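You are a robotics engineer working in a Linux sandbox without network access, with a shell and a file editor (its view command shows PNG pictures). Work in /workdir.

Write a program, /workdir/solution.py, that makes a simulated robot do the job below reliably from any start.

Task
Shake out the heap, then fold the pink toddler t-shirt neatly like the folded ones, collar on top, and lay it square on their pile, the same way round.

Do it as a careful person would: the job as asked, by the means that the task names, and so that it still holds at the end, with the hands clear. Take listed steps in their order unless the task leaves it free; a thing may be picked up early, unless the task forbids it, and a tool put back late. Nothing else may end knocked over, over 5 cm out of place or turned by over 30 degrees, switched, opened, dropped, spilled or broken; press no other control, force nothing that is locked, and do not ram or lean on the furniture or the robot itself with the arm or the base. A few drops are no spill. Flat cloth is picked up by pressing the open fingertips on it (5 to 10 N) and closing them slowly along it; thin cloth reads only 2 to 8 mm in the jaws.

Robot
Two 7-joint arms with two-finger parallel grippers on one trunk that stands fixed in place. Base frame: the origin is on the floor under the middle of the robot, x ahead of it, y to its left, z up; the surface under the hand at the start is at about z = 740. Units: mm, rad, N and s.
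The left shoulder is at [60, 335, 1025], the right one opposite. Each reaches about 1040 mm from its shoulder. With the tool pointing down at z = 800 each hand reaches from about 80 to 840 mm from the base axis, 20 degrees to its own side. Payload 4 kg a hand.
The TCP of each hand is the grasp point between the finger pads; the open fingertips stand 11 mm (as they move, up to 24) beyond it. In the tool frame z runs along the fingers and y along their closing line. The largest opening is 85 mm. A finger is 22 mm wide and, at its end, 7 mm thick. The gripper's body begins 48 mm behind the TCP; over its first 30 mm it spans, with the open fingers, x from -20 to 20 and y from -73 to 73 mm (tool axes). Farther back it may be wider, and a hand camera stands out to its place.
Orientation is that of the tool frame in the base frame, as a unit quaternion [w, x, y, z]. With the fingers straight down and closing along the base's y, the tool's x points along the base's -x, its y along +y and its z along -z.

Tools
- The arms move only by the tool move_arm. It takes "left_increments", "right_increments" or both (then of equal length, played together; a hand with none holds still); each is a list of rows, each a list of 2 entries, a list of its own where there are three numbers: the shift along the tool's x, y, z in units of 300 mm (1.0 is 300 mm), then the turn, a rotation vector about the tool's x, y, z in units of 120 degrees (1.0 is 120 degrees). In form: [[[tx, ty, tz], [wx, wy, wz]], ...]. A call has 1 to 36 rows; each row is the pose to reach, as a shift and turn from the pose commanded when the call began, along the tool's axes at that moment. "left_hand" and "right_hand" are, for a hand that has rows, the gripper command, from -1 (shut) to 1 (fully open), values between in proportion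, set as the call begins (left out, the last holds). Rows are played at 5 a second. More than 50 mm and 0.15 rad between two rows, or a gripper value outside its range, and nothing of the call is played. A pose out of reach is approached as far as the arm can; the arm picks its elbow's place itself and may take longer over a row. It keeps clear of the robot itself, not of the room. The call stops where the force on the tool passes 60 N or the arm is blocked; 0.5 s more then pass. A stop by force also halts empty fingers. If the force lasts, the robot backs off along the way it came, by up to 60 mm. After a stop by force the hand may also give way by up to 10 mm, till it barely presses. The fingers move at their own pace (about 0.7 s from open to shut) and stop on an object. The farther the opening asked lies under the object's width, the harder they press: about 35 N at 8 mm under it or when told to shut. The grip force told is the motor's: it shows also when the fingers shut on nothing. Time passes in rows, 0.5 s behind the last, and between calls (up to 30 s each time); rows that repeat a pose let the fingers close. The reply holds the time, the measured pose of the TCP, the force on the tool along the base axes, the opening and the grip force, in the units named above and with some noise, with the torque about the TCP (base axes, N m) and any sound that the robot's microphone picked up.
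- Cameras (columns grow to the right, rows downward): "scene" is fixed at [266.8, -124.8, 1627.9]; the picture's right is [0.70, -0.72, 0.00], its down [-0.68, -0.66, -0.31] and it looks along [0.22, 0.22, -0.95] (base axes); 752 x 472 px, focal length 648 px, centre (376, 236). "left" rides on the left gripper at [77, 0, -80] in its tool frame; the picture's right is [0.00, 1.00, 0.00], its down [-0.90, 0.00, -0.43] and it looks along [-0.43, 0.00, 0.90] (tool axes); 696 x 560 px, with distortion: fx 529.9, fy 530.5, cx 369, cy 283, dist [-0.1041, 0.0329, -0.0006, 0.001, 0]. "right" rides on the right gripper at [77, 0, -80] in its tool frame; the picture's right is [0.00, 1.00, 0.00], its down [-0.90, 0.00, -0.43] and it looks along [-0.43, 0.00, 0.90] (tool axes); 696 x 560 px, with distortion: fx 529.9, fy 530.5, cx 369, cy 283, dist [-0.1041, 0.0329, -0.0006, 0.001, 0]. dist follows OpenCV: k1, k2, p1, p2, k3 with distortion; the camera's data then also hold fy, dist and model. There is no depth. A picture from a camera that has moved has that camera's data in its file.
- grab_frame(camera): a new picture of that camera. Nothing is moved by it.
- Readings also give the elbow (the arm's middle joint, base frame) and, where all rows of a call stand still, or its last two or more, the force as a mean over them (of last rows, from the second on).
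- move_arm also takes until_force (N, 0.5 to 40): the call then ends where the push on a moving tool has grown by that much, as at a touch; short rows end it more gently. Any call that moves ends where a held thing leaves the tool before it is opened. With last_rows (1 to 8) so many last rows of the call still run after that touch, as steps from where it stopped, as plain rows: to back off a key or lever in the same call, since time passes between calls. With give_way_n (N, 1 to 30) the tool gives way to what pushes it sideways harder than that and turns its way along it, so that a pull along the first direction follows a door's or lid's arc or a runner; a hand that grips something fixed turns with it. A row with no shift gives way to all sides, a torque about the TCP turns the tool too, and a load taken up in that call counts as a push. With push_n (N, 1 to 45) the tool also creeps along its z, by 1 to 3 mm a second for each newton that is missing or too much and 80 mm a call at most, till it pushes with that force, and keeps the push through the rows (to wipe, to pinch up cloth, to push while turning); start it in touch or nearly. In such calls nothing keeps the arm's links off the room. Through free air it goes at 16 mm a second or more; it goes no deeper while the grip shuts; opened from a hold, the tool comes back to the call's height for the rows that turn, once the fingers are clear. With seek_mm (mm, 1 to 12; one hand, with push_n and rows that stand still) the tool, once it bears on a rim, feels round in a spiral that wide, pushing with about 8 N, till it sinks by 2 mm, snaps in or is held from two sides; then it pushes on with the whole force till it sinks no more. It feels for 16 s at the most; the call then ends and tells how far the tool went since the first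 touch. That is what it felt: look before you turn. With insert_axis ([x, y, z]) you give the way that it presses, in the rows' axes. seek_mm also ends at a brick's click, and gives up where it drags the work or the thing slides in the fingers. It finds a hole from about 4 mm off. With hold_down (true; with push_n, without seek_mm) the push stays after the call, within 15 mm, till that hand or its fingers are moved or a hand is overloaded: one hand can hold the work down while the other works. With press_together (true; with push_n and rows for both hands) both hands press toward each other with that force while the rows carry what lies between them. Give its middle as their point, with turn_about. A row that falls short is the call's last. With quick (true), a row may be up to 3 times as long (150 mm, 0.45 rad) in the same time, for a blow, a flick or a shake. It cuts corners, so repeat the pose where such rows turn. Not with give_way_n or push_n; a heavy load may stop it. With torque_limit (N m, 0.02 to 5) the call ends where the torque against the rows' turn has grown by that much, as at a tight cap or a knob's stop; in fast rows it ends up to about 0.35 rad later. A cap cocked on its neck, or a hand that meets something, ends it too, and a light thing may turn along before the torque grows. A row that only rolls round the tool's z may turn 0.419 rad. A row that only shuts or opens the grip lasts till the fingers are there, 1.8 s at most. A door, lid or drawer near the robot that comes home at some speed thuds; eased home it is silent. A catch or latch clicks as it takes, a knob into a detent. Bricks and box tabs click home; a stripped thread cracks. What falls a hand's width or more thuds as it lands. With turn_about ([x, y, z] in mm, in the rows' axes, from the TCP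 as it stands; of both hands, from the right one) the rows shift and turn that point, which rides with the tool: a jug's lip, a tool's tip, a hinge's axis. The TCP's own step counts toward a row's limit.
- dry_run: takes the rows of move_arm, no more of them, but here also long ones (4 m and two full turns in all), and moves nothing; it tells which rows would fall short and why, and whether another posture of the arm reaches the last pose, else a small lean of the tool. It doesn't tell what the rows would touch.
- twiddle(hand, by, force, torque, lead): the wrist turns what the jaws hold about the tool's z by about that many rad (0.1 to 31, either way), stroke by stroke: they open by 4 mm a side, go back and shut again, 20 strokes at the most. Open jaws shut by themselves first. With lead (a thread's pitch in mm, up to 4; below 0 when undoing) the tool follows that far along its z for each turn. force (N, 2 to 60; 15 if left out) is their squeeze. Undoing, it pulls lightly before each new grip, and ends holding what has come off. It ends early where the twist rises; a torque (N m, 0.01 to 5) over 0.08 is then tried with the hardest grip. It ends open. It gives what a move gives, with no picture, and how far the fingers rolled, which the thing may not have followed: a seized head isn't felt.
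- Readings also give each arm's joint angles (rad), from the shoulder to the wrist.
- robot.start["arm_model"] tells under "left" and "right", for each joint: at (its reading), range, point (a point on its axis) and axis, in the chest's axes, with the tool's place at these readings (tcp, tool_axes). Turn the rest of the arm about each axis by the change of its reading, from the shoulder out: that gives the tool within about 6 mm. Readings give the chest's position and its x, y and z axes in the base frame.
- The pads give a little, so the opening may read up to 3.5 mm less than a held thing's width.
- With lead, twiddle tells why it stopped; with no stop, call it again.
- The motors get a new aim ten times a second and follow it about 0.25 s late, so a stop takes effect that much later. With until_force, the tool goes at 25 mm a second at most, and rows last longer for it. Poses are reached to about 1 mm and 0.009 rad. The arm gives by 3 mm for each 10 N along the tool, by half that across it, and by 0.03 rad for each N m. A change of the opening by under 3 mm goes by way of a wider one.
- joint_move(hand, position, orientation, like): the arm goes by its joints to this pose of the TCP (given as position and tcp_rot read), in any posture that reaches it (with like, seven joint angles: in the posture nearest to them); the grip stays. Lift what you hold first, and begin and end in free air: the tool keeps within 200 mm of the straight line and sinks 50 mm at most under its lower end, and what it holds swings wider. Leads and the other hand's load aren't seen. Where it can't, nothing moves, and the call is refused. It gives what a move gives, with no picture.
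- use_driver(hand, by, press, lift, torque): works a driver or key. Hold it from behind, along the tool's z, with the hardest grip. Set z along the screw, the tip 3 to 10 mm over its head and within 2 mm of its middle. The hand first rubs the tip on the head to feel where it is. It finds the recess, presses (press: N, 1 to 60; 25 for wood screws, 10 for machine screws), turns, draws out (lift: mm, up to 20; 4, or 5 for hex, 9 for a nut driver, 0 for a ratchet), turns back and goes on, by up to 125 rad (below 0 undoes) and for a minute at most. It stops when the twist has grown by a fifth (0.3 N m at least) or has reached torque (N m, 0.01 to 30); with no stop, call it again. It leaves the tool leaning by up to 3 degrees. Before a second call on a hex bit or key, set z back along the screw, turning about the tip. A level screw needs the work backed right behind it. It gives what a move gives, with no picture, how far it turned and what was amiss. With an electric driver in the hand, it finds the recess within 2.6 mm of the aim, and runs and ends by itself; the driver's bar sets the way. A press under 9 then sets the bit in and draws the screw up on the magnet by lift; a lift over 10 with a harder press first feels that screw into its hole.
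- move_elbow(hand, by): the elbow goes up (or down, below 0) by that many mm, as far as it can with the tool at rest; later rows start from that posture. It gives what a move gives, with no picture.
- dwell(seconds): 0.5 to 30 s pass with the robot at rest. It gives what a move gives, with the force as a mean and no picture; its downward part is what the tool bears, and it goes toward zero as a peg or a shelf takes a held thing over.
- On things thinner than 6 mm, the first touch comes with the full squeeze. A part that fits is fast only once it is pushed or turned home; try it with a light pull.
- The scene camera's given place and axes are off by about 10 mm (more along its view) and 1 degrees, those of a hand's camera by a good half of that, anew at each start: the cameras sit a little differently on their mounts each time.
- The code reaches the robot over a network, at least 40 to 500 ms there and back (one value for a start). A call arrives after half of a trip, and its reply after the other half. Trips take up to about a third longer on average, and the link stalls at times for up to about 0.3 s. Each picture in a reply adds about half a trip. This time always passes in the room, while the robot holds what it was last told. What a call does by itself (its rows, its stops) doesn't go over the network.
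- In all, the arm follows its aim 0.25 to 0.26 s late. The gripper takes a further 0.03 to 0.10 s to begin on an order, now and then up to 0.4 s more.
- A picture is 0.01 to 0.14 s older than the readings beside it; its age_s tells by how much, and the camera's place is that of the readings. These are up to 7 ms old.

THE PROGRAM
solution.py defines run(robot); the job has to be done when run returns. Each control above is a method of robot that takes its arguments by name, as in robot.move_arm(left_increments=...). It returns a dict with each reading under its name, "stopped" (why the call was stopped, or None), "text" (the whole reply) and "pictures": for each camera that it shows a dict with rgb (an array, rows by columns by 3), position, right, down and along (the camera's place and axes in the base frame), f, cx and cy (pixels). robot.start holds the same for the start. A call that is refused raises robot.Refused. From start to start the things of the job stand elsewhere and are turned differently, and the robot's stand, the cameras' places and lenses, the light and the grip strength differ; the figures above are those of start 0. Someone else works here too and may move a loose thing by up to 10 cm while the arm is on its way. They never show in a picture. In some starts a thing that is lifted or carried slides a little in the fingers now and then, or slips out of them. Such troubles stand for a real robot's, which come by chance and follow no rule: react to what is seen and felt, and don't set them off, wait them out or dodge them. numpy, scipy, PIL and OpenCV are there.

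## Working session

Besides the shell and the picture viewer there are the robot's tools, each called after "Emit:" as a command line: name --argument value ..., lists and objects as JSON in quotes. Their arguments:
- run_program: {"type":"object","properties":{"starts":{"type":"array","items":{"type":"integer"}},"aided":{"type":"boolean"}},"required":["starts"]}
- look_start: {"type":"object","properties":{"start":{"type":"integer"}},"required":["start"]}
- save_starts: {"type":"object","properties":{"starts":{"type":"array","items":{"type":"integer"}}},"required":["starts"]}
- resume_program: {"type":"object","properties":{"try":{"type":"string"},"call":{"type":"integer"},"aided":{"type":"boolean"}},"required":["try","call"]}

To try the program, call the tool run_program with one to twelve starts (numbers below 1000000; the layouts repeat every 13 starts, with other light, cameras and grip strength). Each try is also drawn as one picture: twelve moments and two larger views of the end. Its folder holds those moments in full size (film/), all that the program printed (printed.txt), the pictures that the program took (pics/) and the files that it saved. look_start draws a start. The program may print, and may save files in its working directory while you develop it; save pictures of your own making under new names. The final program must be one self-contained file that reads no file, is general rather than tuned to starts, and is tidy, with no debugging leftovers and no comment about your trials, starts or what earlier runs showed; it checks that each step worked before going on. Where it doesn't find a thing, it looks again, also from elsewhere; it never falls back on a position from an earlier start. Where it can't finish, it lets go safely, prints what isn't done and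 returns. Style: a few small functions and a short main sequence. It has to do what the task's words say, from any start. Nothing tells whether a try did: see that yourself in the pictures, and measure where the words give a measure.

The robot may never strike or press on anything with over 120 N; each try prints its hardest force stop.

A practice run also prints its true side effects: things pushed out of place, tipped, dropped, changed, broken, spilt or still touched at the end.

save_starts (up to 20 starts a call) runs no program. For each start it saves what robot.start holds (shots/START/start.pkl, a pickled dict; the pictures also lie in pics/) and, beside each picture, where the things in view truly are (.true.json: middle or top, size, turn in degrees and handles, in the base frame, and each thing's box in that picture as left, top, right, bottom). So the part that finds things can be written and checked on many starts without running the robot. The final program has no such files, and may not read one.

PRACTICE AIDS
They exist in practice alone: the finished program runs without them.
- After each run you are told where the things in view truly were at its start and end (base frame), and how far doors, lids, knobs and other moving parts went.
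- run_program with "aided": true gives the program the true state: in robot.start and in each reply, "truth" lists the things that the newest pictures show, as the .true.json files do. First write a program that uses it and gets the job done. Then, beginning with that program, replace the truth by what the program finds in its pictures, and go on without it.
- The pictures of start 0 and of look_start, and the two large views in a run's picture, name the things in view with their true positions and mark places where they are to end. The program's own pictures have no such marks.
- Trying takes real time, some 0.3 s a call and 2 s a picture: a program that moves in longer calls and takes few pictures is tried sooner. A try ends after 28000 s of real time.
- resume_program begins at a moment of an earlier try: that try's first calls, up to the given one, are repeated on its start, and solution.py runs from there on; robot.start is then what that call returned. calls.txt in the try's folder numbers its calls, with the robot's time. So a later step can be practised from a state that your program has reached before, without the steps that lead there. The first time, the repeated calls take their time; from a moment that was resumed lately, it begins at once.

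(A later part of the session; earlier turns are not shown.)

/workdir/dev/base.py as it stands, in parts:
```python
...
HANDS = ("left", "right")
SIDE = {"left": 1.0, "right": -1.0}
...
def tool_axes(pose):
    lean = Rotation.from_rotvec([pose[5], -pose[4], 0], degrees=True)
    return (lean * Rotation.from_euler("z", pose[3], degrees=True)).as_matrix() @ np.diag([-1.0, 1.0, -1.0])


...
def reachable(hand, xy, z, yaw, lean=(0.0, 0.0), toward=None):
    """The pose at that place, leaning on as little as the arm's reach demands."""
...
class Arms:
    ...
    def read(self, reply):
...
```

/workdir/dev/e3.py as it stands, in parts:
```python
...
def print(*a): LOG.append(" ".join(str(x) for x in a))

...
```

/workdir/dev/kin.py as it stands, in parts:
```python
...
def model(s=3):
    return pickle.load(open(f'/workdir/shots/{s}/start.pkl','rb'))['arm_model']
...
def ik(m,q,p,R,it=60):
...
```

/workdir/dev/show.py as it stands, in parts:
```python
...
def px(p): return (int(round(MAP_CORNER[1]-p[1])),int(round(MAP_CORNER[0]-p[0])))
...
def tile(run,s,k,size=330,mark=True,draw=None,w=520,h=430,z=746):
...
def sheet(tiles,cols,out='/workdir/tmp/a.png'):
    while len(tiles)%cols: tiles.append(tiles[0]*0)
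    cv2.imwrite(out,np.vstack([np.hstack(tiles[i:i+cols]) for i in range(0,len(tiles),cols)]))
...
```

View /workdir/tmp/a.png

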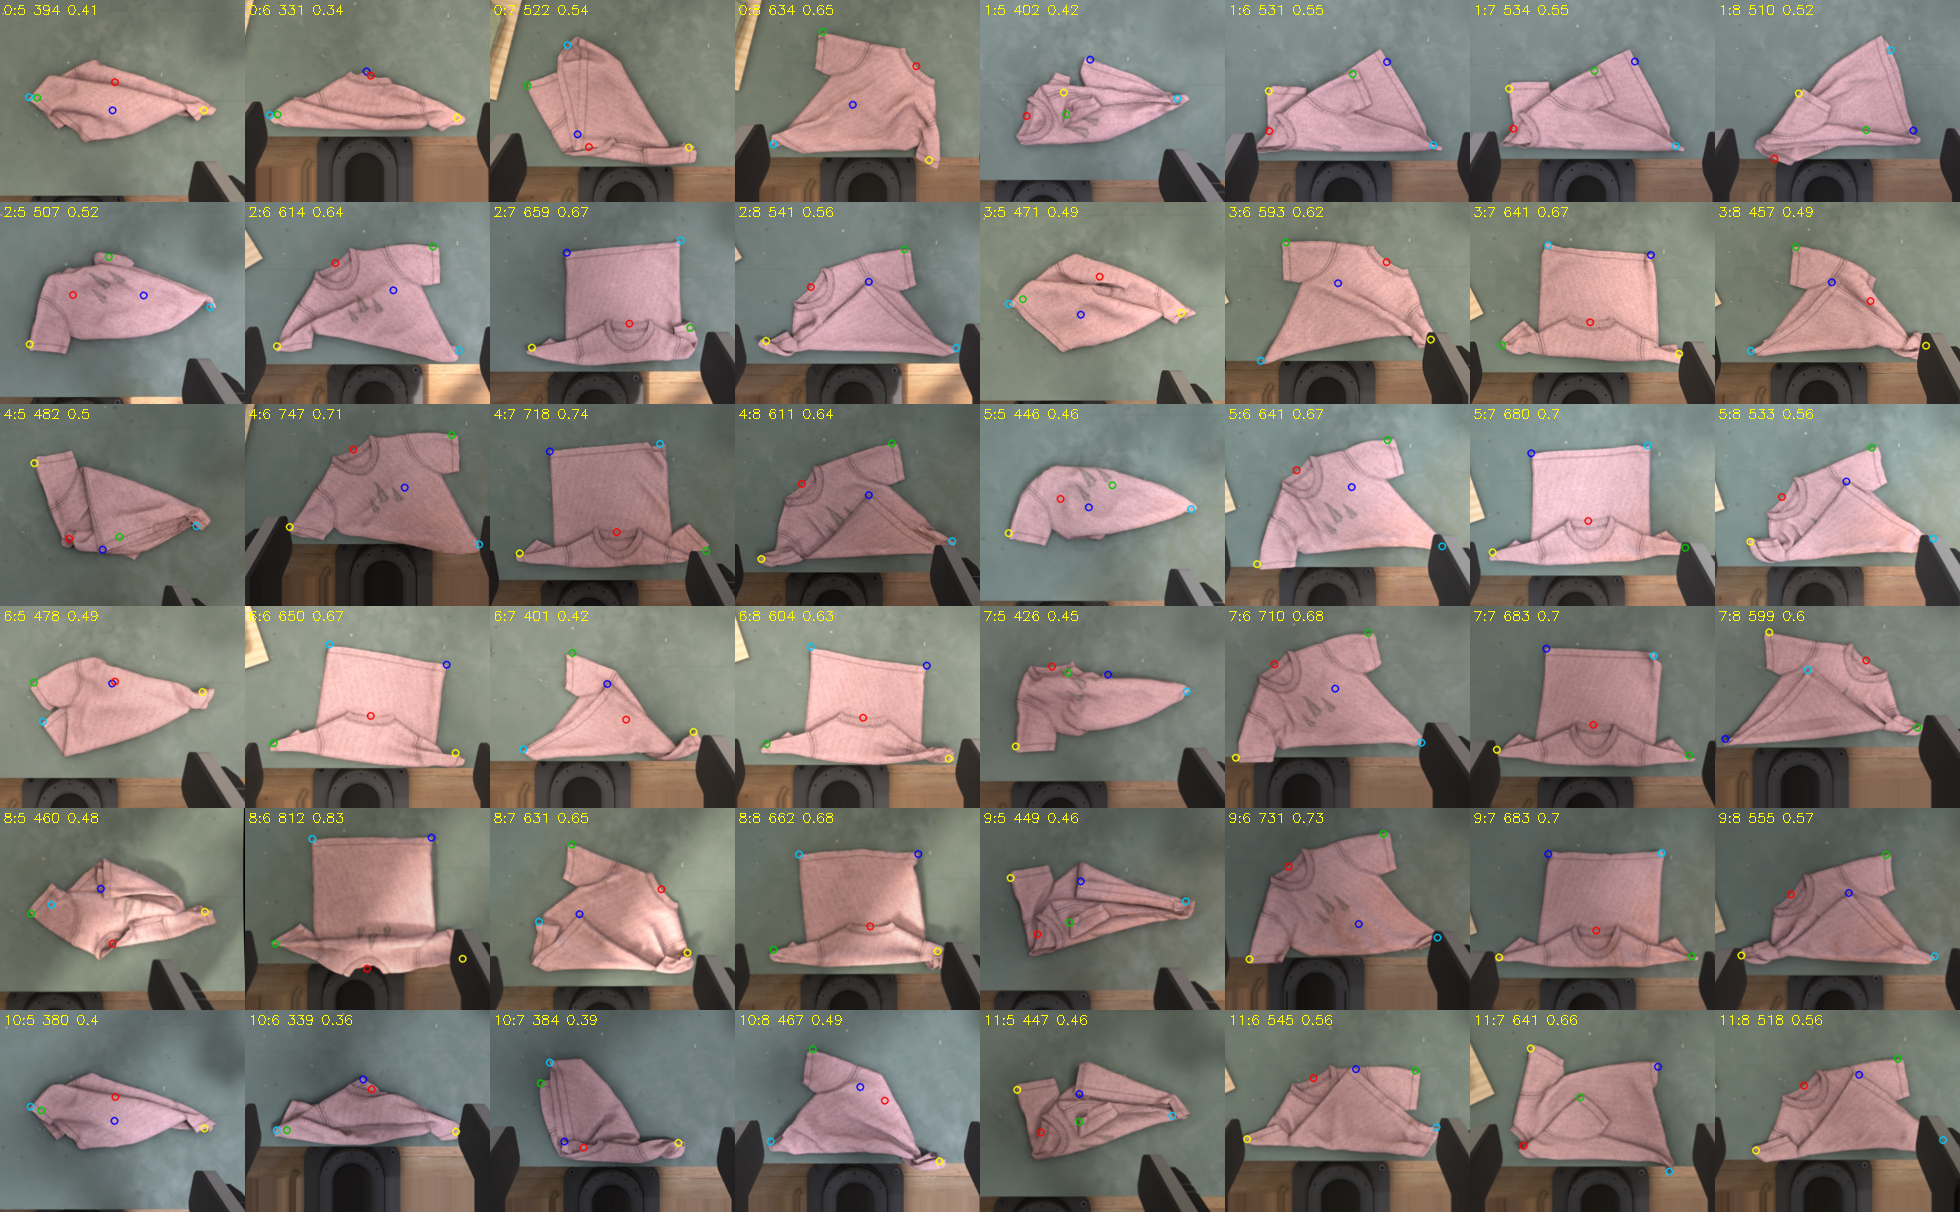

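```bash
cd /workdir; python3 - <<'EOF'
import sys; sys.argv=['x']; __name__='m'
exec(open('dev/show.py').read())
def grid(im,M,D):
    for x in range(300,900,50): cv2.line(im,px((x,700)),px((x,-600)),(255,255,255),1) if x%100==0 else None
    for y in range(-400,400,100): cv2.line(im,px((1000,y)),px((200,y)),(255,255,255),1)
sheet([tile('006',s,k,640,draw=grid,w=500,h=380) for s,k in [(4,6),(8,6),(0,8),(4,7),(6,6),(1,6)]],3)
EOF
grep -A8 "shot06" runs/006_start1/log.txt | cut -c1-200
```

```text
#34 snap<look<run shot06 (0.55, [[565.0, -106.0, 742.0], [388.0, -204.0, 748.0], [539.0, -33.0, 758.0], [503.0, 145.0, 749.0]], [418.0, 144.0, 755.0], 769.0)
clearance 166 [396. 150. 762.  93.   0.   0.] [ 575.  -86.  762. -190.    0.    0.]
#35 pinch<hang_by_two t=69.0 r=399 | l [405, 211, 1003] F[-0.4, -1.0, -0.7] w40.6 e357 | r [575, -247, 950] F[0.0, -0.1, -0.3] w39.8 e-378 
#36 pinch<hang_by_two t=70.0 r=400 | l [395, 150, 899] F[0.3, 0.0, 0.3] w40.6 e332 | r [581, -87, 892] F[-0.3, -0.2, -0.5] w39.8 e-279 
#37 pinch<hang_by_two t=71.4 r=403 | l [394, 150, 771] F[-0.1, -0.1, -0.3] w40.6 e285 | r [571, -86, 779] F[0.2, 0.8, 0.3] w39.8 e-266 
#38 pinch<hang_by_two t=72.6 r=412 | l [394, 150, 765] F[0.2, -0.6, 1.6] w40.6 e281 | r [571, -86, 771] F[-0.7, 0.2, 0.0] w39.8 e-267 
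#39 pinch<hang_by_two t=74.6 r=428 | l [396, 149, 766] F[0.8, 0.1, 5.0] w4.9 e282 | r [572, -86, 766] F[-2.0, 0.4, 6.1] w0.0 e-264 
#40 let_go<hang_by_two t=76.2 r=442 | l [395, 150, 765] F[-0.7, 0.3, 0.6] w39.6 e282 | r [572, -86, 766] F[-0.3, 0.2, 0.2] w40.2 e-264 
#41 look<run t=77.3 r=447 | l [397, 152, 878] F[-0.5, -0.3, 0.0] w39.6 e329 | r [573, -86, 874] F[0.5, -0.3, 0.0] w40.2 e-278 
```

View /workdir/tmp/a.png

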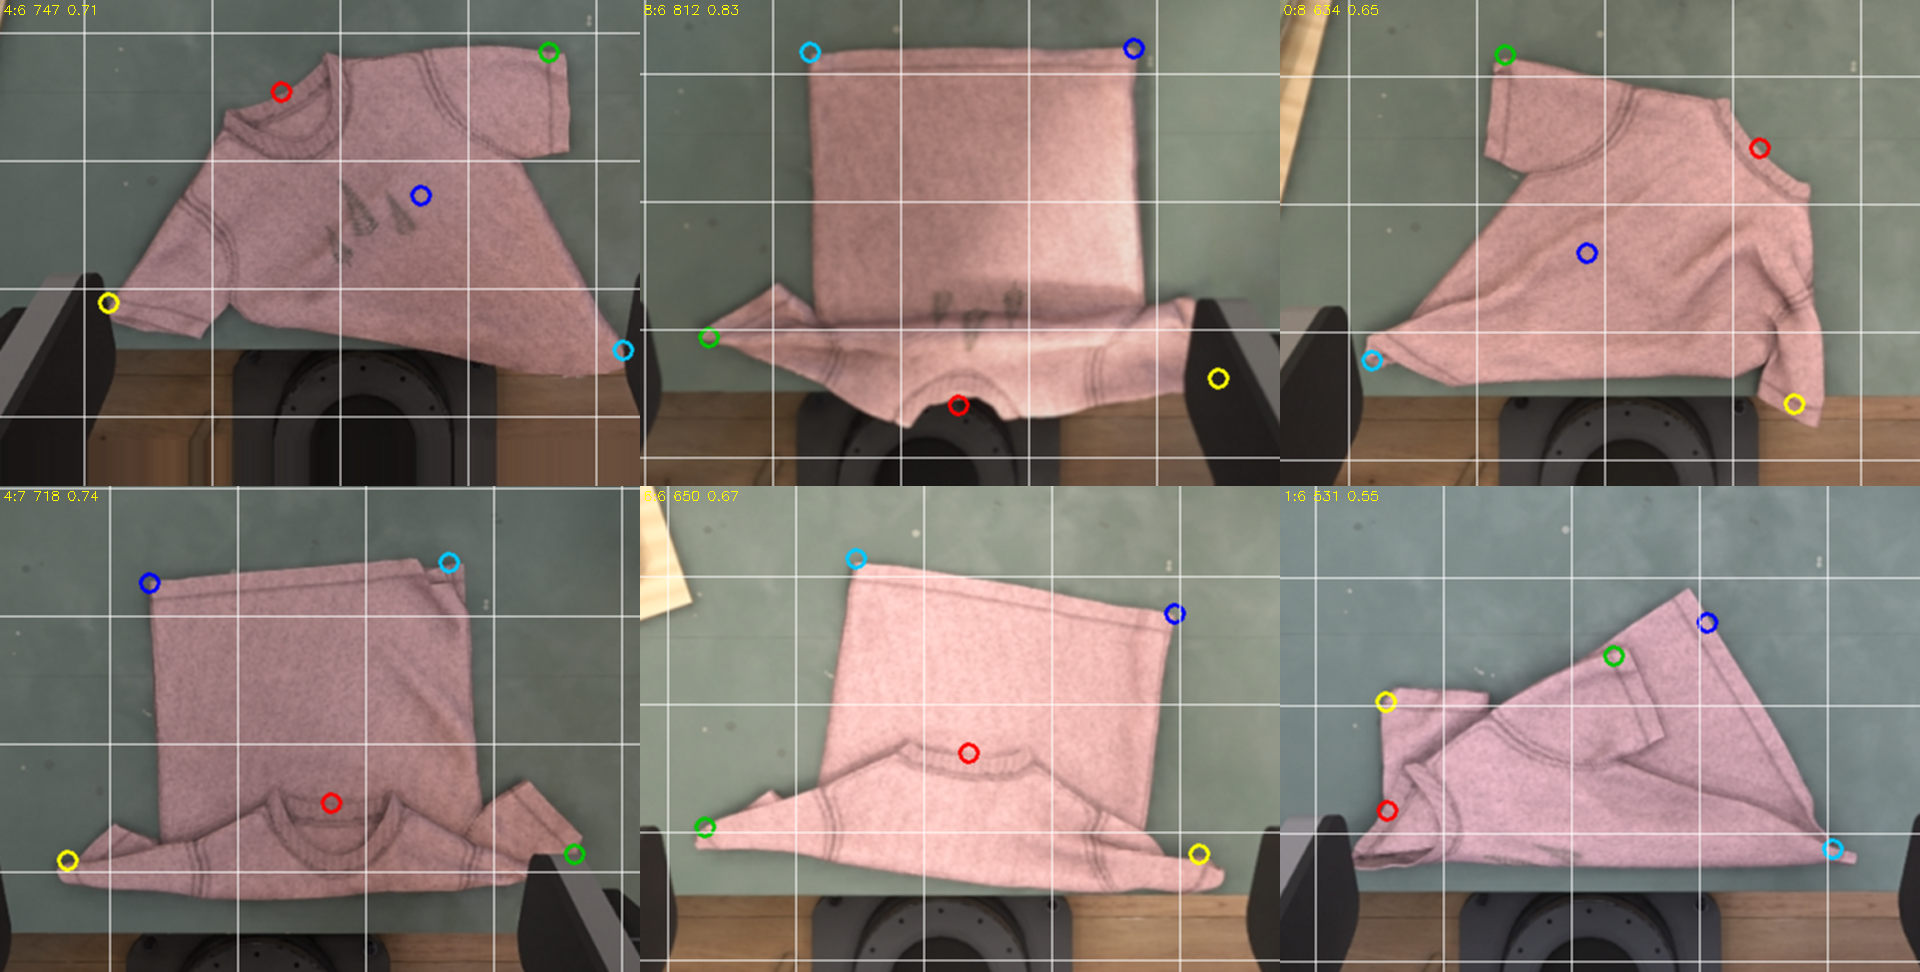

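```bash
cd /workdir/dev; cat > kin2.py <<'EOF'
import kin, numpy as np
exec(open('/workdir/dev/base.py').read())
M=kin.model()
def qfollow(h,q,poses,start):
    cur=np.array(start,float); worst=0; qs=[]
    for p in poses:
        n=int(max(np.linalg.norm((p-cur)[:3])/40,np.linalg.norm((p-cur)[3:])/8))+1
        for k in range(1,n+1):
            s=cur+(p-cur)*k/n; q,e,a,pts=kin.ik(M[h],q,s[:3],tool_axes(s)); worst=max(worst,e+300*a)
        cur=p; qs.append((q.copy(),pts,worst))
    return qs
def chain(pts,p):
    L=[pts[1],pts[3],pts[5],p[:3]-100*tool_axes(p)[:,2]]
    return np.vstack([np.linspace(a,b,15) for a,b in zip(L,L[1:])])
PARK = {"left": np.array([520, 330, 1050, 180, 0, 0.0]), "right": np.array([500, -480, 1000, -180, 0, 0.0])}
Q0={h:qfollow(h,np.array(M[h]['at']),[PARK[h]],np.r_[np.array(M[h]['tcp'])+[0,0,1025],0,0,0])[-1][0] for h in HANDS}
def test(name,paths):
    R={h:qfollow(h,Q0[h],paths[h],PARK[h]) for h in HANDS}
    print(name)
    for i in range(len(paths['left'])):
        a,b=[chain(R[h][i][1],paths[h][i]) for h in HANDS]
        print('  gap %.0f'%(np.linalg.norm(a[:,None]-b,axis=2).min()-92),*['%s err %.0f q7 %.1f q6 %.1f lean %.0f,%.0f ey %.0f'%(h[0],R[h][i][2],R[h][i][0][6],R[h][i][0][5],*paths[h][i][4:],R[h][i][1][3][1]) for h in HANDS],sep=' | ')
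EOF
python3 - <<'EOF'
from kin2 import *
X=np.array([1.,0])
for cy in (-50,):
  for hem,d in ((430,1),(760,-1)):
    for s in (1,-1):
        A=[(hem+12*d,cy+s*116),(hem+12*d,cy+s*44)]; B=[(hem+248*d,cy+s*195),(hem+248*d,cy-s*35)]
        near,far=(A,B) if d==1 else (B,A)
        fh='left' if s==1 else 'right'; nh='right' if s==1 else 'left'
        for nm,a,b in (('own side far',fh,nh),('own side near',nh,fh)):
            test(f'hem {hem} side {s} {nm}',{a:[reachable(a,p,765,SIDE[a]*180,toward=X) for p in far],b:[reachable(b,p,765,SIDE[b]*(30 if 0 else 180),toward=X) for p in near]})
EOF
```

```text
hem 430 side 1 own side far
  gap 79 | l err 0 q7 -0.2 q6 1.1 lean 0,0 ey 219 | r err 0 q7 -0.9 q6 0.8 lean 0,0 ey -114
  gap -29 | l err 0 q7 -0.6 q6 1.1 lean 10,0 ey 85 | r err 0 q7 -0.8 q6 0.7 lean 0,0 ey -155
hem 430 side 1 own side near
  gap -49 | l err 0 q7 -0.6 q6 0.6 lean 0,0 ey 168 | r err 0 q7 -0.8 q6 1.0 lean 20,0 ey -57
  gap 97 | l err 0 q7 -0.7 q6 0.7 lean 0,0 ey 126 | r err 0 q7 -0.4 q6 1.1 lean 0,0 ey -209
hem 430 side -1 own side far
  gap 77 | l err 0 q7 -0.9 q6 1.0 lean 0,0 ey 46 | r err 0 q7 -0.2 q6 1.0 lean 0,0 ey -296
  gap -5 | l err 0 q7 -0.8 q6 0.9 lean 0,0 ey 84 | r err 0 q7 -0.5 q6 1.3 lean 0,0 ey -159
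hem 430 side -1 own side near
  gap -46 | l err 0 q7 -1.3 q6 0.7 lean 46,0 ey -37 | r err 0 q7 -0.5 q6 0.5 lean 0,0 ey -243
  gap 97 | l err 0 q7 -0.5 q6 1.3 lean 2,0 ey 139 | r err 0 q7 -0.6 q6 0.6 lean 0,0 ey -197
hem 760 side 1 own side far
  gap -38 | l err 0 q7 -0.4 q6 1.1 lean 8,0 ey 175 | r err 0 q7 -0.9 q6 1.1 lean 0,0 ey -72
  gap 54 | l err 0 q7 -0.5 q6 1.1 lean 14,0 ey 130 | r err 0 q7 -0.6 q6 0.7 lean 0,0 ey -208
hem 760 side 1 own side near
  gap 44 | l err 0 q7 -0.3 q6 0.7 lean 0,0 ey 215 | r err 0 q7 -0.7 q6 1.0 lean 21,0 ey -102
  gap -44 | l err 0 q7 -0.7 q6 1.0 lean 0,0 ey 84 | r err 0 q7 -0.5 q6 1.1 lean 13,0 ey -151
hem 760 side -1 own side far
  gap -12 | l err 0 q7 -1.0 q6 1.2 lean 10,0 ey 0 | r err 0 q7 -0.3 q6 1.3 lean 1,0 ey -247
  gap 63 | l err 0 q7 -0.7 q6 0.8 lean 0,0 ey 135 | r err 0 q7 -0.4 q6 1.2 lean 6,0 ey -204
hem 760 side -1 own side near
  gap -2 | l err 0 q7 -1.0 q6 0.7 lean 39,0 ey 14 | r err 0 q7 -0.3 q6 0.6 lean 0,0 ey -295
  gap -79 | l err 0 q7 -0.7 q6 0.9 lean 25,0 ey 74 | r err 0 q7 -0.6 q6 0.8 lean 0,0 ey -153
```

```bash
cd /workdir && ls . dev runs && cat dev/base.py
```

```text
.:
dev
pics
runs
shots
solution.py
start0
tmp

dev:
base.py
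e1.py
e2.py
e3.py
e4.py
kin.py
kin2.py
lib0.py
log.py
mont.py
show.py
vis.py

runs:
002_start3
003_start3
004_start3
004_start6
004_start9
005_start0
005_start1
005_start10
005_start4
005_start7
005_start8
006_start0
006_start1
006_start10
006_start11
006_start2
006_start3
006_start4
006_start5
006_start6
006_start7
006_start8
006_start9
import cv2
import numpy as np
from scipy import ndimage
from scipy.optimize import least_squares
from scipy.spatial.transform import Rotation

HANDS = ("left", "right")
SIDE = {"left": 1.0, "right": -1.0}
SHOULDER = {"left": np.array([60.0, 335.0, 1025.0]), "right": np.array([60.0, -335.0, 1025.0])}
WRIST_TO_TCP = 310.0
WRIST_REACH = 705.0
TABLE = 740.0
MAP_CORNER = np.array([1000.0, 700.0])
MAP_SHAPE = (720, 1300)


class Trouble(Exception):
    """A step cannot be finished."""


def unit(v):
    return np.asarray(v, float) / max(np.linalg.norm(v), 1e-9)


def heading(degrees):
    return np.array([np.cos(np.radians(degrees)), np.sin(np.radians(degrees))])


def bearing(v):
    return np.degrees(np.arctan2(v[1], v[0]))


def wrap(degrees, period=360.0):
    return (degrees + period / 2) % period - period / 2


def normal(v):
    return np.array([-v[1], v[0]])


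# ---------------------------------------------------------------- arms
# A pose is [x, y, z, yaw, lean toward x, lean toward y] in mm and degrees.

def tool_axes(pose):
    lean = Rotation.from_rotvec([pose[5], -pose[4], 0], degrees=True)
    return (lean * Rotation.from_euler("z", pose[3], degrees=True)).as_matrix() @ np.diag([-1.0, 1.0, -1.0])


def wrist_distance(hand, pose):
    return np.linalg.norm(pose[:3] - WRIST_TO_TCP * tool_axes(pose)[:, 2] - SHOULDER[hand])


def reachable(hand, xy, z, yaw, lean=(0.0, 0.0), toward=None):
    """The pose at that place, leaning on as little as the arm's reach demands."""
    pose = np.array([xy[0], xy[1], z, yaw, lean[0], lean[1]], float)
    away = unit(pose[:2] - SHOULDER[hand][:2])
    if toward is not None:
        away = toward * np.sign(toward @ away)
    while wrist_distance(hand, pose) > WRIST_REACH and np.linalg.norm(pose[4:]) < 65:
        pose[4:] += away
    return pose


def fingertip(opening):
    """How far the fingertips stand beyond the TCP at this opening."""
    return 24 - 57.15 * (0.9956 - np.sqrt(1 - (opening / 114.3 - 0.094) ** 2))


class Arms:
    """Moves both hands through poses in the base frame."""

    def __init__(self, robot):
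        self.robot = robot
        self.pose = {hand: np.array([0, 0, 0, SIDE[hand] * 150.0, 0, 0]) for hand in HANDS}
        self.read(robot.start)

    def read(self, reply):
        self.reply = reply
        for hand in HANDS:
            w, x, y, z = reply[hand + "_tcp_rot"]
            axes = Rotation.from_quat([x, y, z, w]).as_matrix()
            pose = self.pose[hand]
            pose[:3] = reply[hand + "_position"]
            if Rotation.from_matrix(axes.T @ tool_axes(pose)).magnitude() > 0.03:
                pose[4:] = unit(axes[:2, 2]) * np.degrees(np.arccos(np.clip(-axes[2, 2], -1, 1)))
                upright = Rotation.from_rotvec([-pose[5], pose[4], 0], degrees=True).apply(-axes[:, 0])
                pose[3] += wrap(bearing(upright) - pose[3])

    def width(self, hand):
        return self.reply[hand + "_gripper_width"]

    def play(self, rows, opening=None, **options):
        count = max(len(r) for r in rows.values())
        for first in range(0, count, 36):
            arguments = dict(options)
            goal = {}
            for hand, poses in rows.items():
                poses = (poses + poses[-1:] * count)[first:min(first + 36, count)]
                here, axes = self.pose[hand][:3], tool_axes(self.pose[hand])
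                arguments[hand + "_increments"] = [
                    [((p[:3] - here) @ axes / 300).tolist(),
                     (Rotation.from_matrix(axes.T @ tool_axes(p)).as_rotvec(degrees=True) / 120).tolist()]
                    for p in poses]
                if opening is not None:
                    arguments[hand + "_hand"] = opening / 42.5 - 1
                goal[hand] = poses[-1]
            reply = self.robot.move_arm(**arguments)
            self.pose.update({hand: pose.copy() for hand, pose in goal.items()})
            self.read(reply)
            if reply["stopped"]:
                return False
        return True

    def move(self, paths, step=45.0, rest=0, opening=None, **options):
        """Lead the hands together along straight lines through their lists of poses."""
        turn = 16.0 if options.get("quick") else 7.5
        rows = {hand: [self.pose[hand].copy()] for hand in paths}
        for leg in range(max(len(p) for p in paths.values())):
            change = {h: np.array(p[min(leg, len(p) - 1)], float) - rows[h][-1] for h, p in paths.items()}
            count = int(max(max(np.linalg.norm(c[:3]) / step, np.linalg.norm(c[3:]) / turn)
                            for c in change.values())) + 1
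            for hand, c in change.items():
                start = rows[hand][-1]
                rows[hand] += [start + c * k / count for k in range(1, count + 1)]
        return self.play({h: r[1:] + r[-1:] * rest for h, r in rows.items()}, opening, **options)

    def stay(self, hands, rows=1, opening=None, **options):
        return self.play({hand: [self.pose[hand].copy()] * rows for hand in hands}, opening, **options)

    def shifted(self, hand, x=0.0, y=0.0, z=0.0):
        return self.pose[hand] + [x, y, z, 0, 0, 0]


# ---------------------------------------------------------------- camera
# A map is a view from straight above at 1 mm a pixel; its rows run along -x, its columns along -y.

def to_base(rows_columns):
    return MAP_CORNER - rows_columns


def points_of(mask):
    return to_base(np.argwhere(mask))


def outline(mask):
    contours, _ = cv2.findContours(mask.astype(np.uint8), cv2.RETR_EXTERNAL, cv2.CHAIN_APPROX_NONE)
    return to_base(max(contours, key=len)[:, 0, ::-1])


def largest_patch(mask):
    labels, count = ndimage.label(mask)
    return labels == 1 + np.argmax(np.bincount(labels.ravel())[1:]) if count else mask


def disc(radius):
    return cv2.getStructuringElement(cv2.MORPH_ELLIPSE, (2 * radius + 1, 2 * radius + 1))


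def opened(mask, radius):
    return cv2.morphologyEx(mask.astype(np.uint8), cv2.MORPH_OPEN, disc(radius)) > 0


def camera_of(picture, mount):
    """Place, axes and lens of a hand camera; mount is its shift, turn and focal error."""
    axes = np.array([picture["right"], picture["down"], picture["along"]], float).T
    zoom = 1 + mount[6]
    lens = np.array([[picture["f"] * zoom, 0, picture["cx"]], [0, picture["fy"] * zoom, picture["cy"]], [0, 0, 1]])
    return picture["position"] + axes @ mount[:3], axes @ Rotation.from_rotvec(mount[3:6]).as_matrix(), lens


def project(picture, mount, points):
    place, axes, lens = camera_of(picture, mount)
    k1, k2, p1, p2, k3 = picture["dist"]
    local = (points - place) @ axes
    x, y = (np.clip(local[..., i] / np.maximum(local[..., 2], 1), -1.2, 1.2) for i in (0, 1))
    r = x * x + y * y
    radial = 1 + r * (k1 + r * (k2 + r * k3))
    return np.stack([lens[0, 0] * (x * radial + 2 * p1 * x * y + p2 * (r + 2 * x * x)) + lens[0, 2],
                     lens[1, 1] * (y * radial + p1 * (r + 2 * y * y) + 2 * p2 * x * y) + lens[1, 2]], -1)


def rays(picture, mount, pixels):
    place, axes, lens = camera_of(picture, mount)
    flat = cv2.undistortPoints(pixels.reshape(-1, 1, 2).astype(float), lens, np.array(picture["dist"], float))[:, 0]
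    return place, np.c_[flat, np.ones(len(flat))] @ axes.T


class Map:
    """One picture laid out on a level plane, with its colours measured against the table's."""

    def __init__(self, picture, mount, z):
        grid = np.dstack([to_base(np.dstack(np.indices(MAP_SHAPE))), np.full(MAP_SHAPE, z)])
        self.pixels = project(picture, mount, grid).astype(np.float32)
        self.rgb = cv2.remap(picture["rgb"], self.pixels, None, cv2.INTER_CUBIC)
        size = np.array(picture["rgb"].shape[1::-1])
        self.seen = np.all((self.pixels > 2) & (self.pixels < size - 3), axis=2)
        light = np.log(cv2.GaussianBlur(self.rgb, (0, 0), 1.2).astype(np.float32) + 4)
        red, blue = light[..., 0] - light[..., 1], light[..., 2] - light[..., 1]
        table = self.seen & (red < np.median(red[self.seen]) + 0.02)
        self.red, self.blue = red - np.median(red[table]), blue - np.median(blue[table])
        self.grey = np.log(self.rgb.mean(axis=2, dtype=np.float32) + 4)

    def shirt(self):
        pink = self.seen & (self.red + self.blue > 0.21) & (self.red > 0.17)
        pink = cv2.morphologyEx(opened(pink, 2).astype(np.uint8), cv2.MORPH_CLOSE, disc(2)) > 0
        return ndimage.binary_fill_holes(largest_patch(pink))


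def features(picture):
    view = Map(picture, np.zeros(7), TABLE + 20)
    relief = np.clip(128 + 600 * (view.grey - cv2.GaussianBlur(view.grey, (0, 0), 15)), 0, 255).astype(np.uint8)
    usable = cv2.erode((view.seen & (view.rgb.max(axis=2) > 45)).astype(np.uint8), disc(7))
    keys, descriptors = cv2.SIFT_create(1500, contrastThreshold=0.02).detectAndCompute(relief, usable)
    spots = np.array([k.pt[::-1] for k in keys])
    return spots, descriptors, project(picture, np.zeros(7), np.c_[to_base(spots), np.full(len(spots), TABLE + 20)])


def match(first, second):
    near = (np.linalg.norm(first[0][:, None] - second[0], axis=2) < 60).astype(np.uint8)
    pairs = np.array([(m[0].queryIdx, m[0].trainIdx) for m in cv2.BFMatcher().knnMatch(first[1], second[1], 2, near)
                      if len(m) == 2 and m[0].distance < 0.6 * m[1].distance], int).reshape(-1, 2)
    return first[2][pairs[:, 0]], second[2][pairs[:, 1]]


def calibrate(pictures):
    """The camera's mounting error that makes the rays to the same spots meet, and how many do."""
    found = [features(p) for p in pictures]
    links = [(pictures[i], pictures[j], *match(found[i], found[j])) for i in range(len(found)) for j in range(i)]
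    spread = np.array([6, 6, 6, 0.012, 0.012, 0.012, 0.01])

    def gaps(mount):
        result = [np.zeros(0)]
        for one, other, pixels, other_pixels in links:
            if len(pixels) > 3:
                (a, along_a), (b, along_b) = rays(one, mount, pixels), rays(other, mount, other_pixels)
                across = np.cross(along_a, along_b)
                result.append(across @ (a - b) / np.linalg.norm(across, axis=1))
        return np.concatenate(result)

    mount = np.zeros(7)
    for scale in (5, 1, 0.4):
        mount = least_squares(lambda m: np.r_[gaps(m), 0.4 * m / spread], mount,
                              loss="cauchy", f_scale=scale, x_scale=spread).x
    return mount, int(np.sum(np.abs(gaps(mount)) < 0.7))
```

```bash
cd /workdir && cat dev/e4.py dev/log.py dev/show.py dev/mont.py
```

```text
OVERVIEW = np.array([510, -30, 1230, 180, 25, 0.0])
PARK = {"left": np.array([520, 330, 1050, 180, 0, 0.0]), "right": np.array([500, -480, 1000, -180, 0, 0.0])}
SURVEY = [np.array([580, 290, 1080, 90, 0, -10.0]), np.array([540, 330, 1150, 180, 25, 0.0]), np.array([540, 180, 1100, 260, 0, 15.0]), OVERVIEW]
YAW_RANGE = (25, 300)


def snap(arms):
    return arms.robot.grab_frame(camera="left")["pictures"]["left"]


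def survey(arms):
    pictures = [arms.robot.start["pictures"]["left"]]
    for pose in SURVEY:
        arms.move({"left": [pose], "right": [PARK["right"]]}, step=90, quick=True, rest=1)
        pictures.append(snap(arms))
    mount, n = calibrate(pictures)
    log("mount", np.round(mount, 4).tolist(), n)
    _pickle.dump(mount, open("mount.pkl", "wb"))
    return mount, pictures[-1]


def look(arms, mount):
    up = {h: arms.shifted(h, z=max(0, 880 - arms.pose[h][2])) for h in HANDS}
    arms.move({h: [up[h]] for h in HANDS}, step=60, quick=True)
    arms.move({"left": [OVERVIEW], "right": [PARK["right"]]}, step=90, quick=True, rest=1, opening=85)
    return Map(snap(arms), mount, TABLE + 6)


def hand_spheres(pose):
    local = np.array([[0, 0, 0], [0, 35, -50], [0, -35, -50], [77, 0, -90], [0, 0, -120], [45, 0, -160], [0, 0, -200], [0, 0, -300.0]])
    return pose[:3] + local @ tool_axes(pose).T, np.array([25, 30, 30, 28, 45, 45, 48, 50.0])


def clearance(a, b):
    (p, r), (q, s) = hand_spheres(a), hand_spheres(b)
    return np.min(np.linalg.norm(p[:, None] - q, axis=2) - r[:, None] - s)


def grip_poses(arms, spots, turn, z):
    """spots: hand -> (xy, closing direction)"""
    options = {}
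    for hand, (xy, closing) in spots.items():
        options[hand] = []
        for k in range(-4, 4):
            yaw = bearing(closing) + 90 + 180 * k
            over = max(max(YAW_RANGE[0] - SIDE[hand] * y, SIDE[hand] * y - YAW_RANGE[1]) for y in (yaw, yaw + turn))
            if over < 45:
                cost = 20 * max(over, 0) + abs(SIDE[hand] * yaw - 180) * 0.2
                options[hand].append((cost, reachable(hand, xy, z, yaw, toward=normal(closing))))
    if len(spots) == 1:
        return {h: min(o, key=lambda c: c[0])[1] for h, o in options.items()}
    best = min(((a[0] + b[0] + 10 * max(0, 40 - clearance(a[1], b[1])), a[1], b[1]) for a in options["left"] for b in options["right"]), key=lambda c: c[0])
    log("clearance", round(clearance(best[1], best[2])), np.round(best[1]), np.round(best[2]))
    return {"left": best[1], "right": best[2]}


def pinch(arms, spots, turn=0.0, opening=40, push=6):
    tips = grip_poses(arms, spots, turn, TABLE + fingertip(opening))
    paths = {}
    for hand, pose in tips.items():
        pose[:3] = np.r_[spots[hand][0], TABLE] - fingertip(opening) * tool_axes(pose)[:, 2] + [0, 0, 7 + 11 * np.sin(np.radians(np.linalg.norm(pose[4:])))]
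        paths[hand] = [reachable(hand, pose[:2], 900, pose[3], pose[4:])]
    if "left" not in spots:
        arms.move({"left": [PARK["left"]]}, step=90, quick=True)
    elif "right" in spots:
        arms.move({"left": [reachable("left", paths["left"][0][:2] + [0, 60], 1000, tips["left"][3])], "right": [reachable("right", paths["right"][0][:2] - [0, 160], 950, tips["right"][3])]}, step=90, quick=True, opening=opening)
    arms.move(paths, step=90, quick=True, opening=opening)
    arms.move({h: [p] for h, p in tips.items()}, step=35)
    arms.stay(spots, 3, push_n=push)
    arms.stay(spots, opening=0, push_n=push)
    return all(arms.width(h) > 1.5 for h in spots)


def shake(arms, hands, stroke=70, times=2):
    arms.play({h: [arms.shifted(h, z=-stroke), arms.shifted(h)] * times + [arms.shifted(h)] for h in hands}, quick=True)


def let_go(arms, hands, opening=40):
    arms.stay(hands, opening=opening)


def corner_spot(mask, tip, inset=16):
    pts = points_of(mask)
    inward = unit(pts[np.linalg.norm(pts - tip, axis=1) < 45].mean(0) - tip)
    return tip + inset * inward, inward


def hang_by_one(arms, mask, tip):
    xy, inward = corner_spot(mask, tip)
    if not pinch(arms, {"right": (xy, normal(inward))}):
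        let_go(arms, ["right"]); return False
    yaw = arms.pose["right"][3]
    arms.move({"right": [reachable("right", xy, 900, yaw), reachable("right", (560, 60), 1190, yaw)]})
    shake(arms, ["right"])
    arms.move({"right": [reachable("right", (540, 120), 1150, yaw), reachable("right", (540, -290), 775, yaw)]})
    let_go(arms, ["right"])
    return True


def hang_by_two(arms, mask, tips, mode):
    tips = sorted(tips, key=lambda p: -p[1])
    chord = unit(tips[0] - tips[1])
    turn = wrap(90 - bearing(chord))
    spots = {}
    for h, tip in zip(HANDS, tips):
        xy, inward = corner_spot(mask, tip)
        spots[h] = (xy, normal(inward) if mode == 0 else normal(chord))
    if not pinch(arms, spots, turn):
        let_go(arms, HANDS); return False
    span = np.linalg.norm(spots["left"][0] - spots["right"][0])
    mid = (spots["left"][0] + spots["right"][0]) / 2
    yaw = {h: arms.pose[h][3] for h in HANDS}
    def pair(centre, z, span, t=1.0):
        d = heading(90 - turn * (1 - t))
        return {h: reachable(h, np.array(centre) + SIDE[h] * d * span / 2, z, yaw[h] + turn * t) for h in HANDS}
    def through(*stations, **kw):
        return arms.move({h: [s[h] for s in stations] for h in HANDS}, **kw)
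    span -= 10
    through(pair(mid, 850, span, 0), pair((mid + [580, -40]) / 2, 1000, span, 0.4), pair((580, -40), 1140, span))
    through(pair((580, -40), 1140, 460), until_force=3, step=5)
    span = arms.pose["left"][1] - arms.pose["right"][1] - 8
    log("span", span)
    through(pair((580, -40), 1140, span))
    shake(arms, HANDS)
    through(pair((790, -40), 1100, span), pair((400, -40), 772, span))
    let_go(arms, HANDS)
    return True


def sharpest(mask):
    c = outline(mask)
    fill = cv2.filter2D(mask.astype(np.float32), -1, disc(35) / disc(35).sum())
    rc = (MAP_CORNER - c).astype(int)
    return c[np.argmin(fill[rc[:, 0], rc[:, 1]])]


def run(robot):
    arms = Arms(robot)
    mount, picture = survey(arms)
    mode = int(robot.start["left_position"][0]) % 2
    log("mode", mode)
    mask = Map(picture, mount, TABLE + 6).shirt()
    hang_by_one(arms, mask, sharpest(mask))
    mask = look(arms, mount).shirt()
    c = outline(mask)
    d = np.linalg.norm(c[::3, None] - c[::3], axis=2)
    i, j = np.unravel_index(d.argmax(), d.shape)
    hang_by_two(arms, mask, [c[3 * i], c[3 * j]], mode)
    for k in range(2):
        ends = [arms.pose[h][:2].copy() for h in HANDS]
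        mask = look(arms, mount).shirt()
        c = outline(mask)
        A = c[np.argmax(c @ [-0.7, 0.7] - 1.0 * np.linalg.norm(c - ends[0], axis=1))]
        B = c[np.argmax(c @ [-0.7, -0.7] - 1.0 * np.linalg.norm(c - ends[1], axis=1))]
        C = c[np.argmax(c[:, 0])]
        other = A if np.linalg.norm(C - A) > np.linalg.norm(C - B) else B
        hang_by_two(arms, mask, [C, other], mode)
    look(arms, mount)


# ---- development logging
import time as _time, pickle as _pickle, traceback as _tb, sys as _sys
_LOG = []
_T0 = _time.time()
def log(*a):
    _LOG.append(" ".join(str(x) for x in a))
    open("log.txt", "w").write("\n".join(_LOG) + "\n")
def truth_of(r):
    for t in r.get("truth", []) or []:
        if "pink" in t["name"]:
            return t
class Spy:
    def __init__(self, robot):
        self.r = robot; self.start = robot.start; self.Refused = robot.Refused; self.n = 0; self.truth = truth_of(robot.start); self.shots = 0
    def __getattr__(self, name):
        f = getattr(self.r, name)
        def call(**kw):
            r = f(**kw); self.n += 1
            fr = _sys._getframe(1); names = []
            while fr and len(names) < 6:
                if fr.f_code.co_name not in ("play", "move", "stay", "<module>", "call"): names.append(fr.f_code.co_name)
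                fr = fr.f_back
            self.truth = truth_of(r) or self.truth
            if name == "grab_frame":
                self.shots += 1
                p = dict(r["pictures"][kw["camera"]])
                _pickle.dump(dict(pic=p, truth=r.get("truth"), where=names), open("shot%02d.pkl" % self.shots, "wb"))
                log("#%d %s shot%02d" % (self.n, "<".join(names[:3]), self.shots), self.truth and (self.truth["lies_open"], self.truth["own_corners"], self.truth["neck"], self.truth["top_z"]))
            elif "time" in r:
                s = "#%d %s t=%.1f r=%.0f" % (self.n, "<".join(names[:2]), r["time"], _time.time() - _T0)
                for h in HANDS:
                    if h + "_increments" in kw or kw.get("hand") == h:
                        s += " | %s %s F%s w%.1f e%.0f" % (h[0], np.round(r[h + "_position"]).astype(int).tolist(), np.round(r[h + "_force"], 1).tolist(), r[h + "_gripper_width"], r[h + "_elbow"][1])
                extra = [l for l in r["text"].split("\n") if not l.startswith(("time", "left_", "right_", "chest", "left joints allow", "right joints allow", "truth", "stops so far"))]
                log(s, " ; ".join(extra)[:260])
            return r
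        return call
_run = run
def run(robot):
    try:
        _run(Spy(robot))
    except Exception:
        log(_tb.format_exc()); print(_tb.format_exc()[-600:])
import sys,glob,pickle
exec(open('/workdir/dev/base.py').read())
def load(run,s,k,z=746):
    d=f'/workdir/runs/{run}_start{s}/'
    D=pickle.load(open(d+'shot%02d.pkl'%k,'rb')); m=pickle.load(open(d+'mount.pkl','rb'))
    return Map(D['pic'],m,z),D
def px(p): return (int(round(MAP_CORNER[1]-p[1])),int(round(MAP_CORNER[0]-p[0])))
def truth(D):
    for t in D['truth'] or []:
        if 'pink' in t['name']: return t
def tile(run,s,k,size=330,mark=True,draw=None,w=520,h=430,z=746):
    try: M,D=load(run,s,k,z)
    except FileNotFoundError: return np.zeros((int(size*h/w),size,3),'u1')
    im=M.rgb[:,:,::-1].copy(); t=truth(D); mask=M.shirt()
    if t and mark:
        for p,c in zip(t['own_corners']+[t['neck']],[(255,0,0),(255,200,0),(0,200,0),(0,255,255),(0,0,255)]): cv2.circle(im,px(p),7,c,2)
    if draw: draw(im,M,D)
    P=points_of(mask) if mask.any() else np.array([[550.,0]]); cx,cy=px((P.min(0)+P.max(0))/2)
    im=cv2.getRectSubPix(im,(w,h),(cx,cy)); im=cv2.resize(im,(size,int(size*h/w)),interpolation=cv2.INTER_AREA if size<w else cv2.INTER_CUBIC)
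    cv2.putText(im,f'{s}:{k} {mask.sum()/100:.0f} '+(str(t['lies_open']) if t else ''),(3,14),0,.45,(0,255,255),1)
    return im
def sheet(tiles,cols,out='/workdir/tmp/a.png'):
    while len(tiles)%cols: tiles.append(tiles[0]*0)
    cv2.imwrite(out,np.vstack([np.hstack(tiles[i:i+cols]) for i in range(0,len(tiles),cols)]))
if __name__=='__main__':
    run=sys.argv[1]; ss=sys.argv[2].split(','); ks=[int(k) for k in sys.argv[3].split(',')]; size=int(sys.argv[4]); cols=int(sys.argv[5])
    sheet([tile(run,s,k,size) for s in ss for k in ks],cols)
import sys,glob,cv2,numpy as np,os
def mont(files,cols,w,out):
    ims=[]
    for f in files:
        im=cv2.imread(f); h=int(w*0.8)
        s=min(w/im.shape[1],h/im.shape[0]); im=cv2.resize(im,None,fx=s,fy=s,interpolation=cv2.INTER_AREA)
        c=np.zeros((h,w,3),'u1'); c[:im.shape[0],:im.shape[1]]=im[:h,:w]
        p=f.split('/'); cv2.putText(c,p[1].replace('start','s')+' '+p[-1][:-4],(4,14),0,.45,(0,255,255),1)
        ims.append(c)
    while len(ims)%cols: ims.append(ims[0]*0)
    cv2.imwrite(out,np.vstack([np.hstack(ims[i:i+cols]) for i in range(0,len(ims),cols)]))
if __name__=='__main__':
    mont(sys.argv[3:],int(sys.argv[1]),int(sys.argv[2]),'tmp/a.png')
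```

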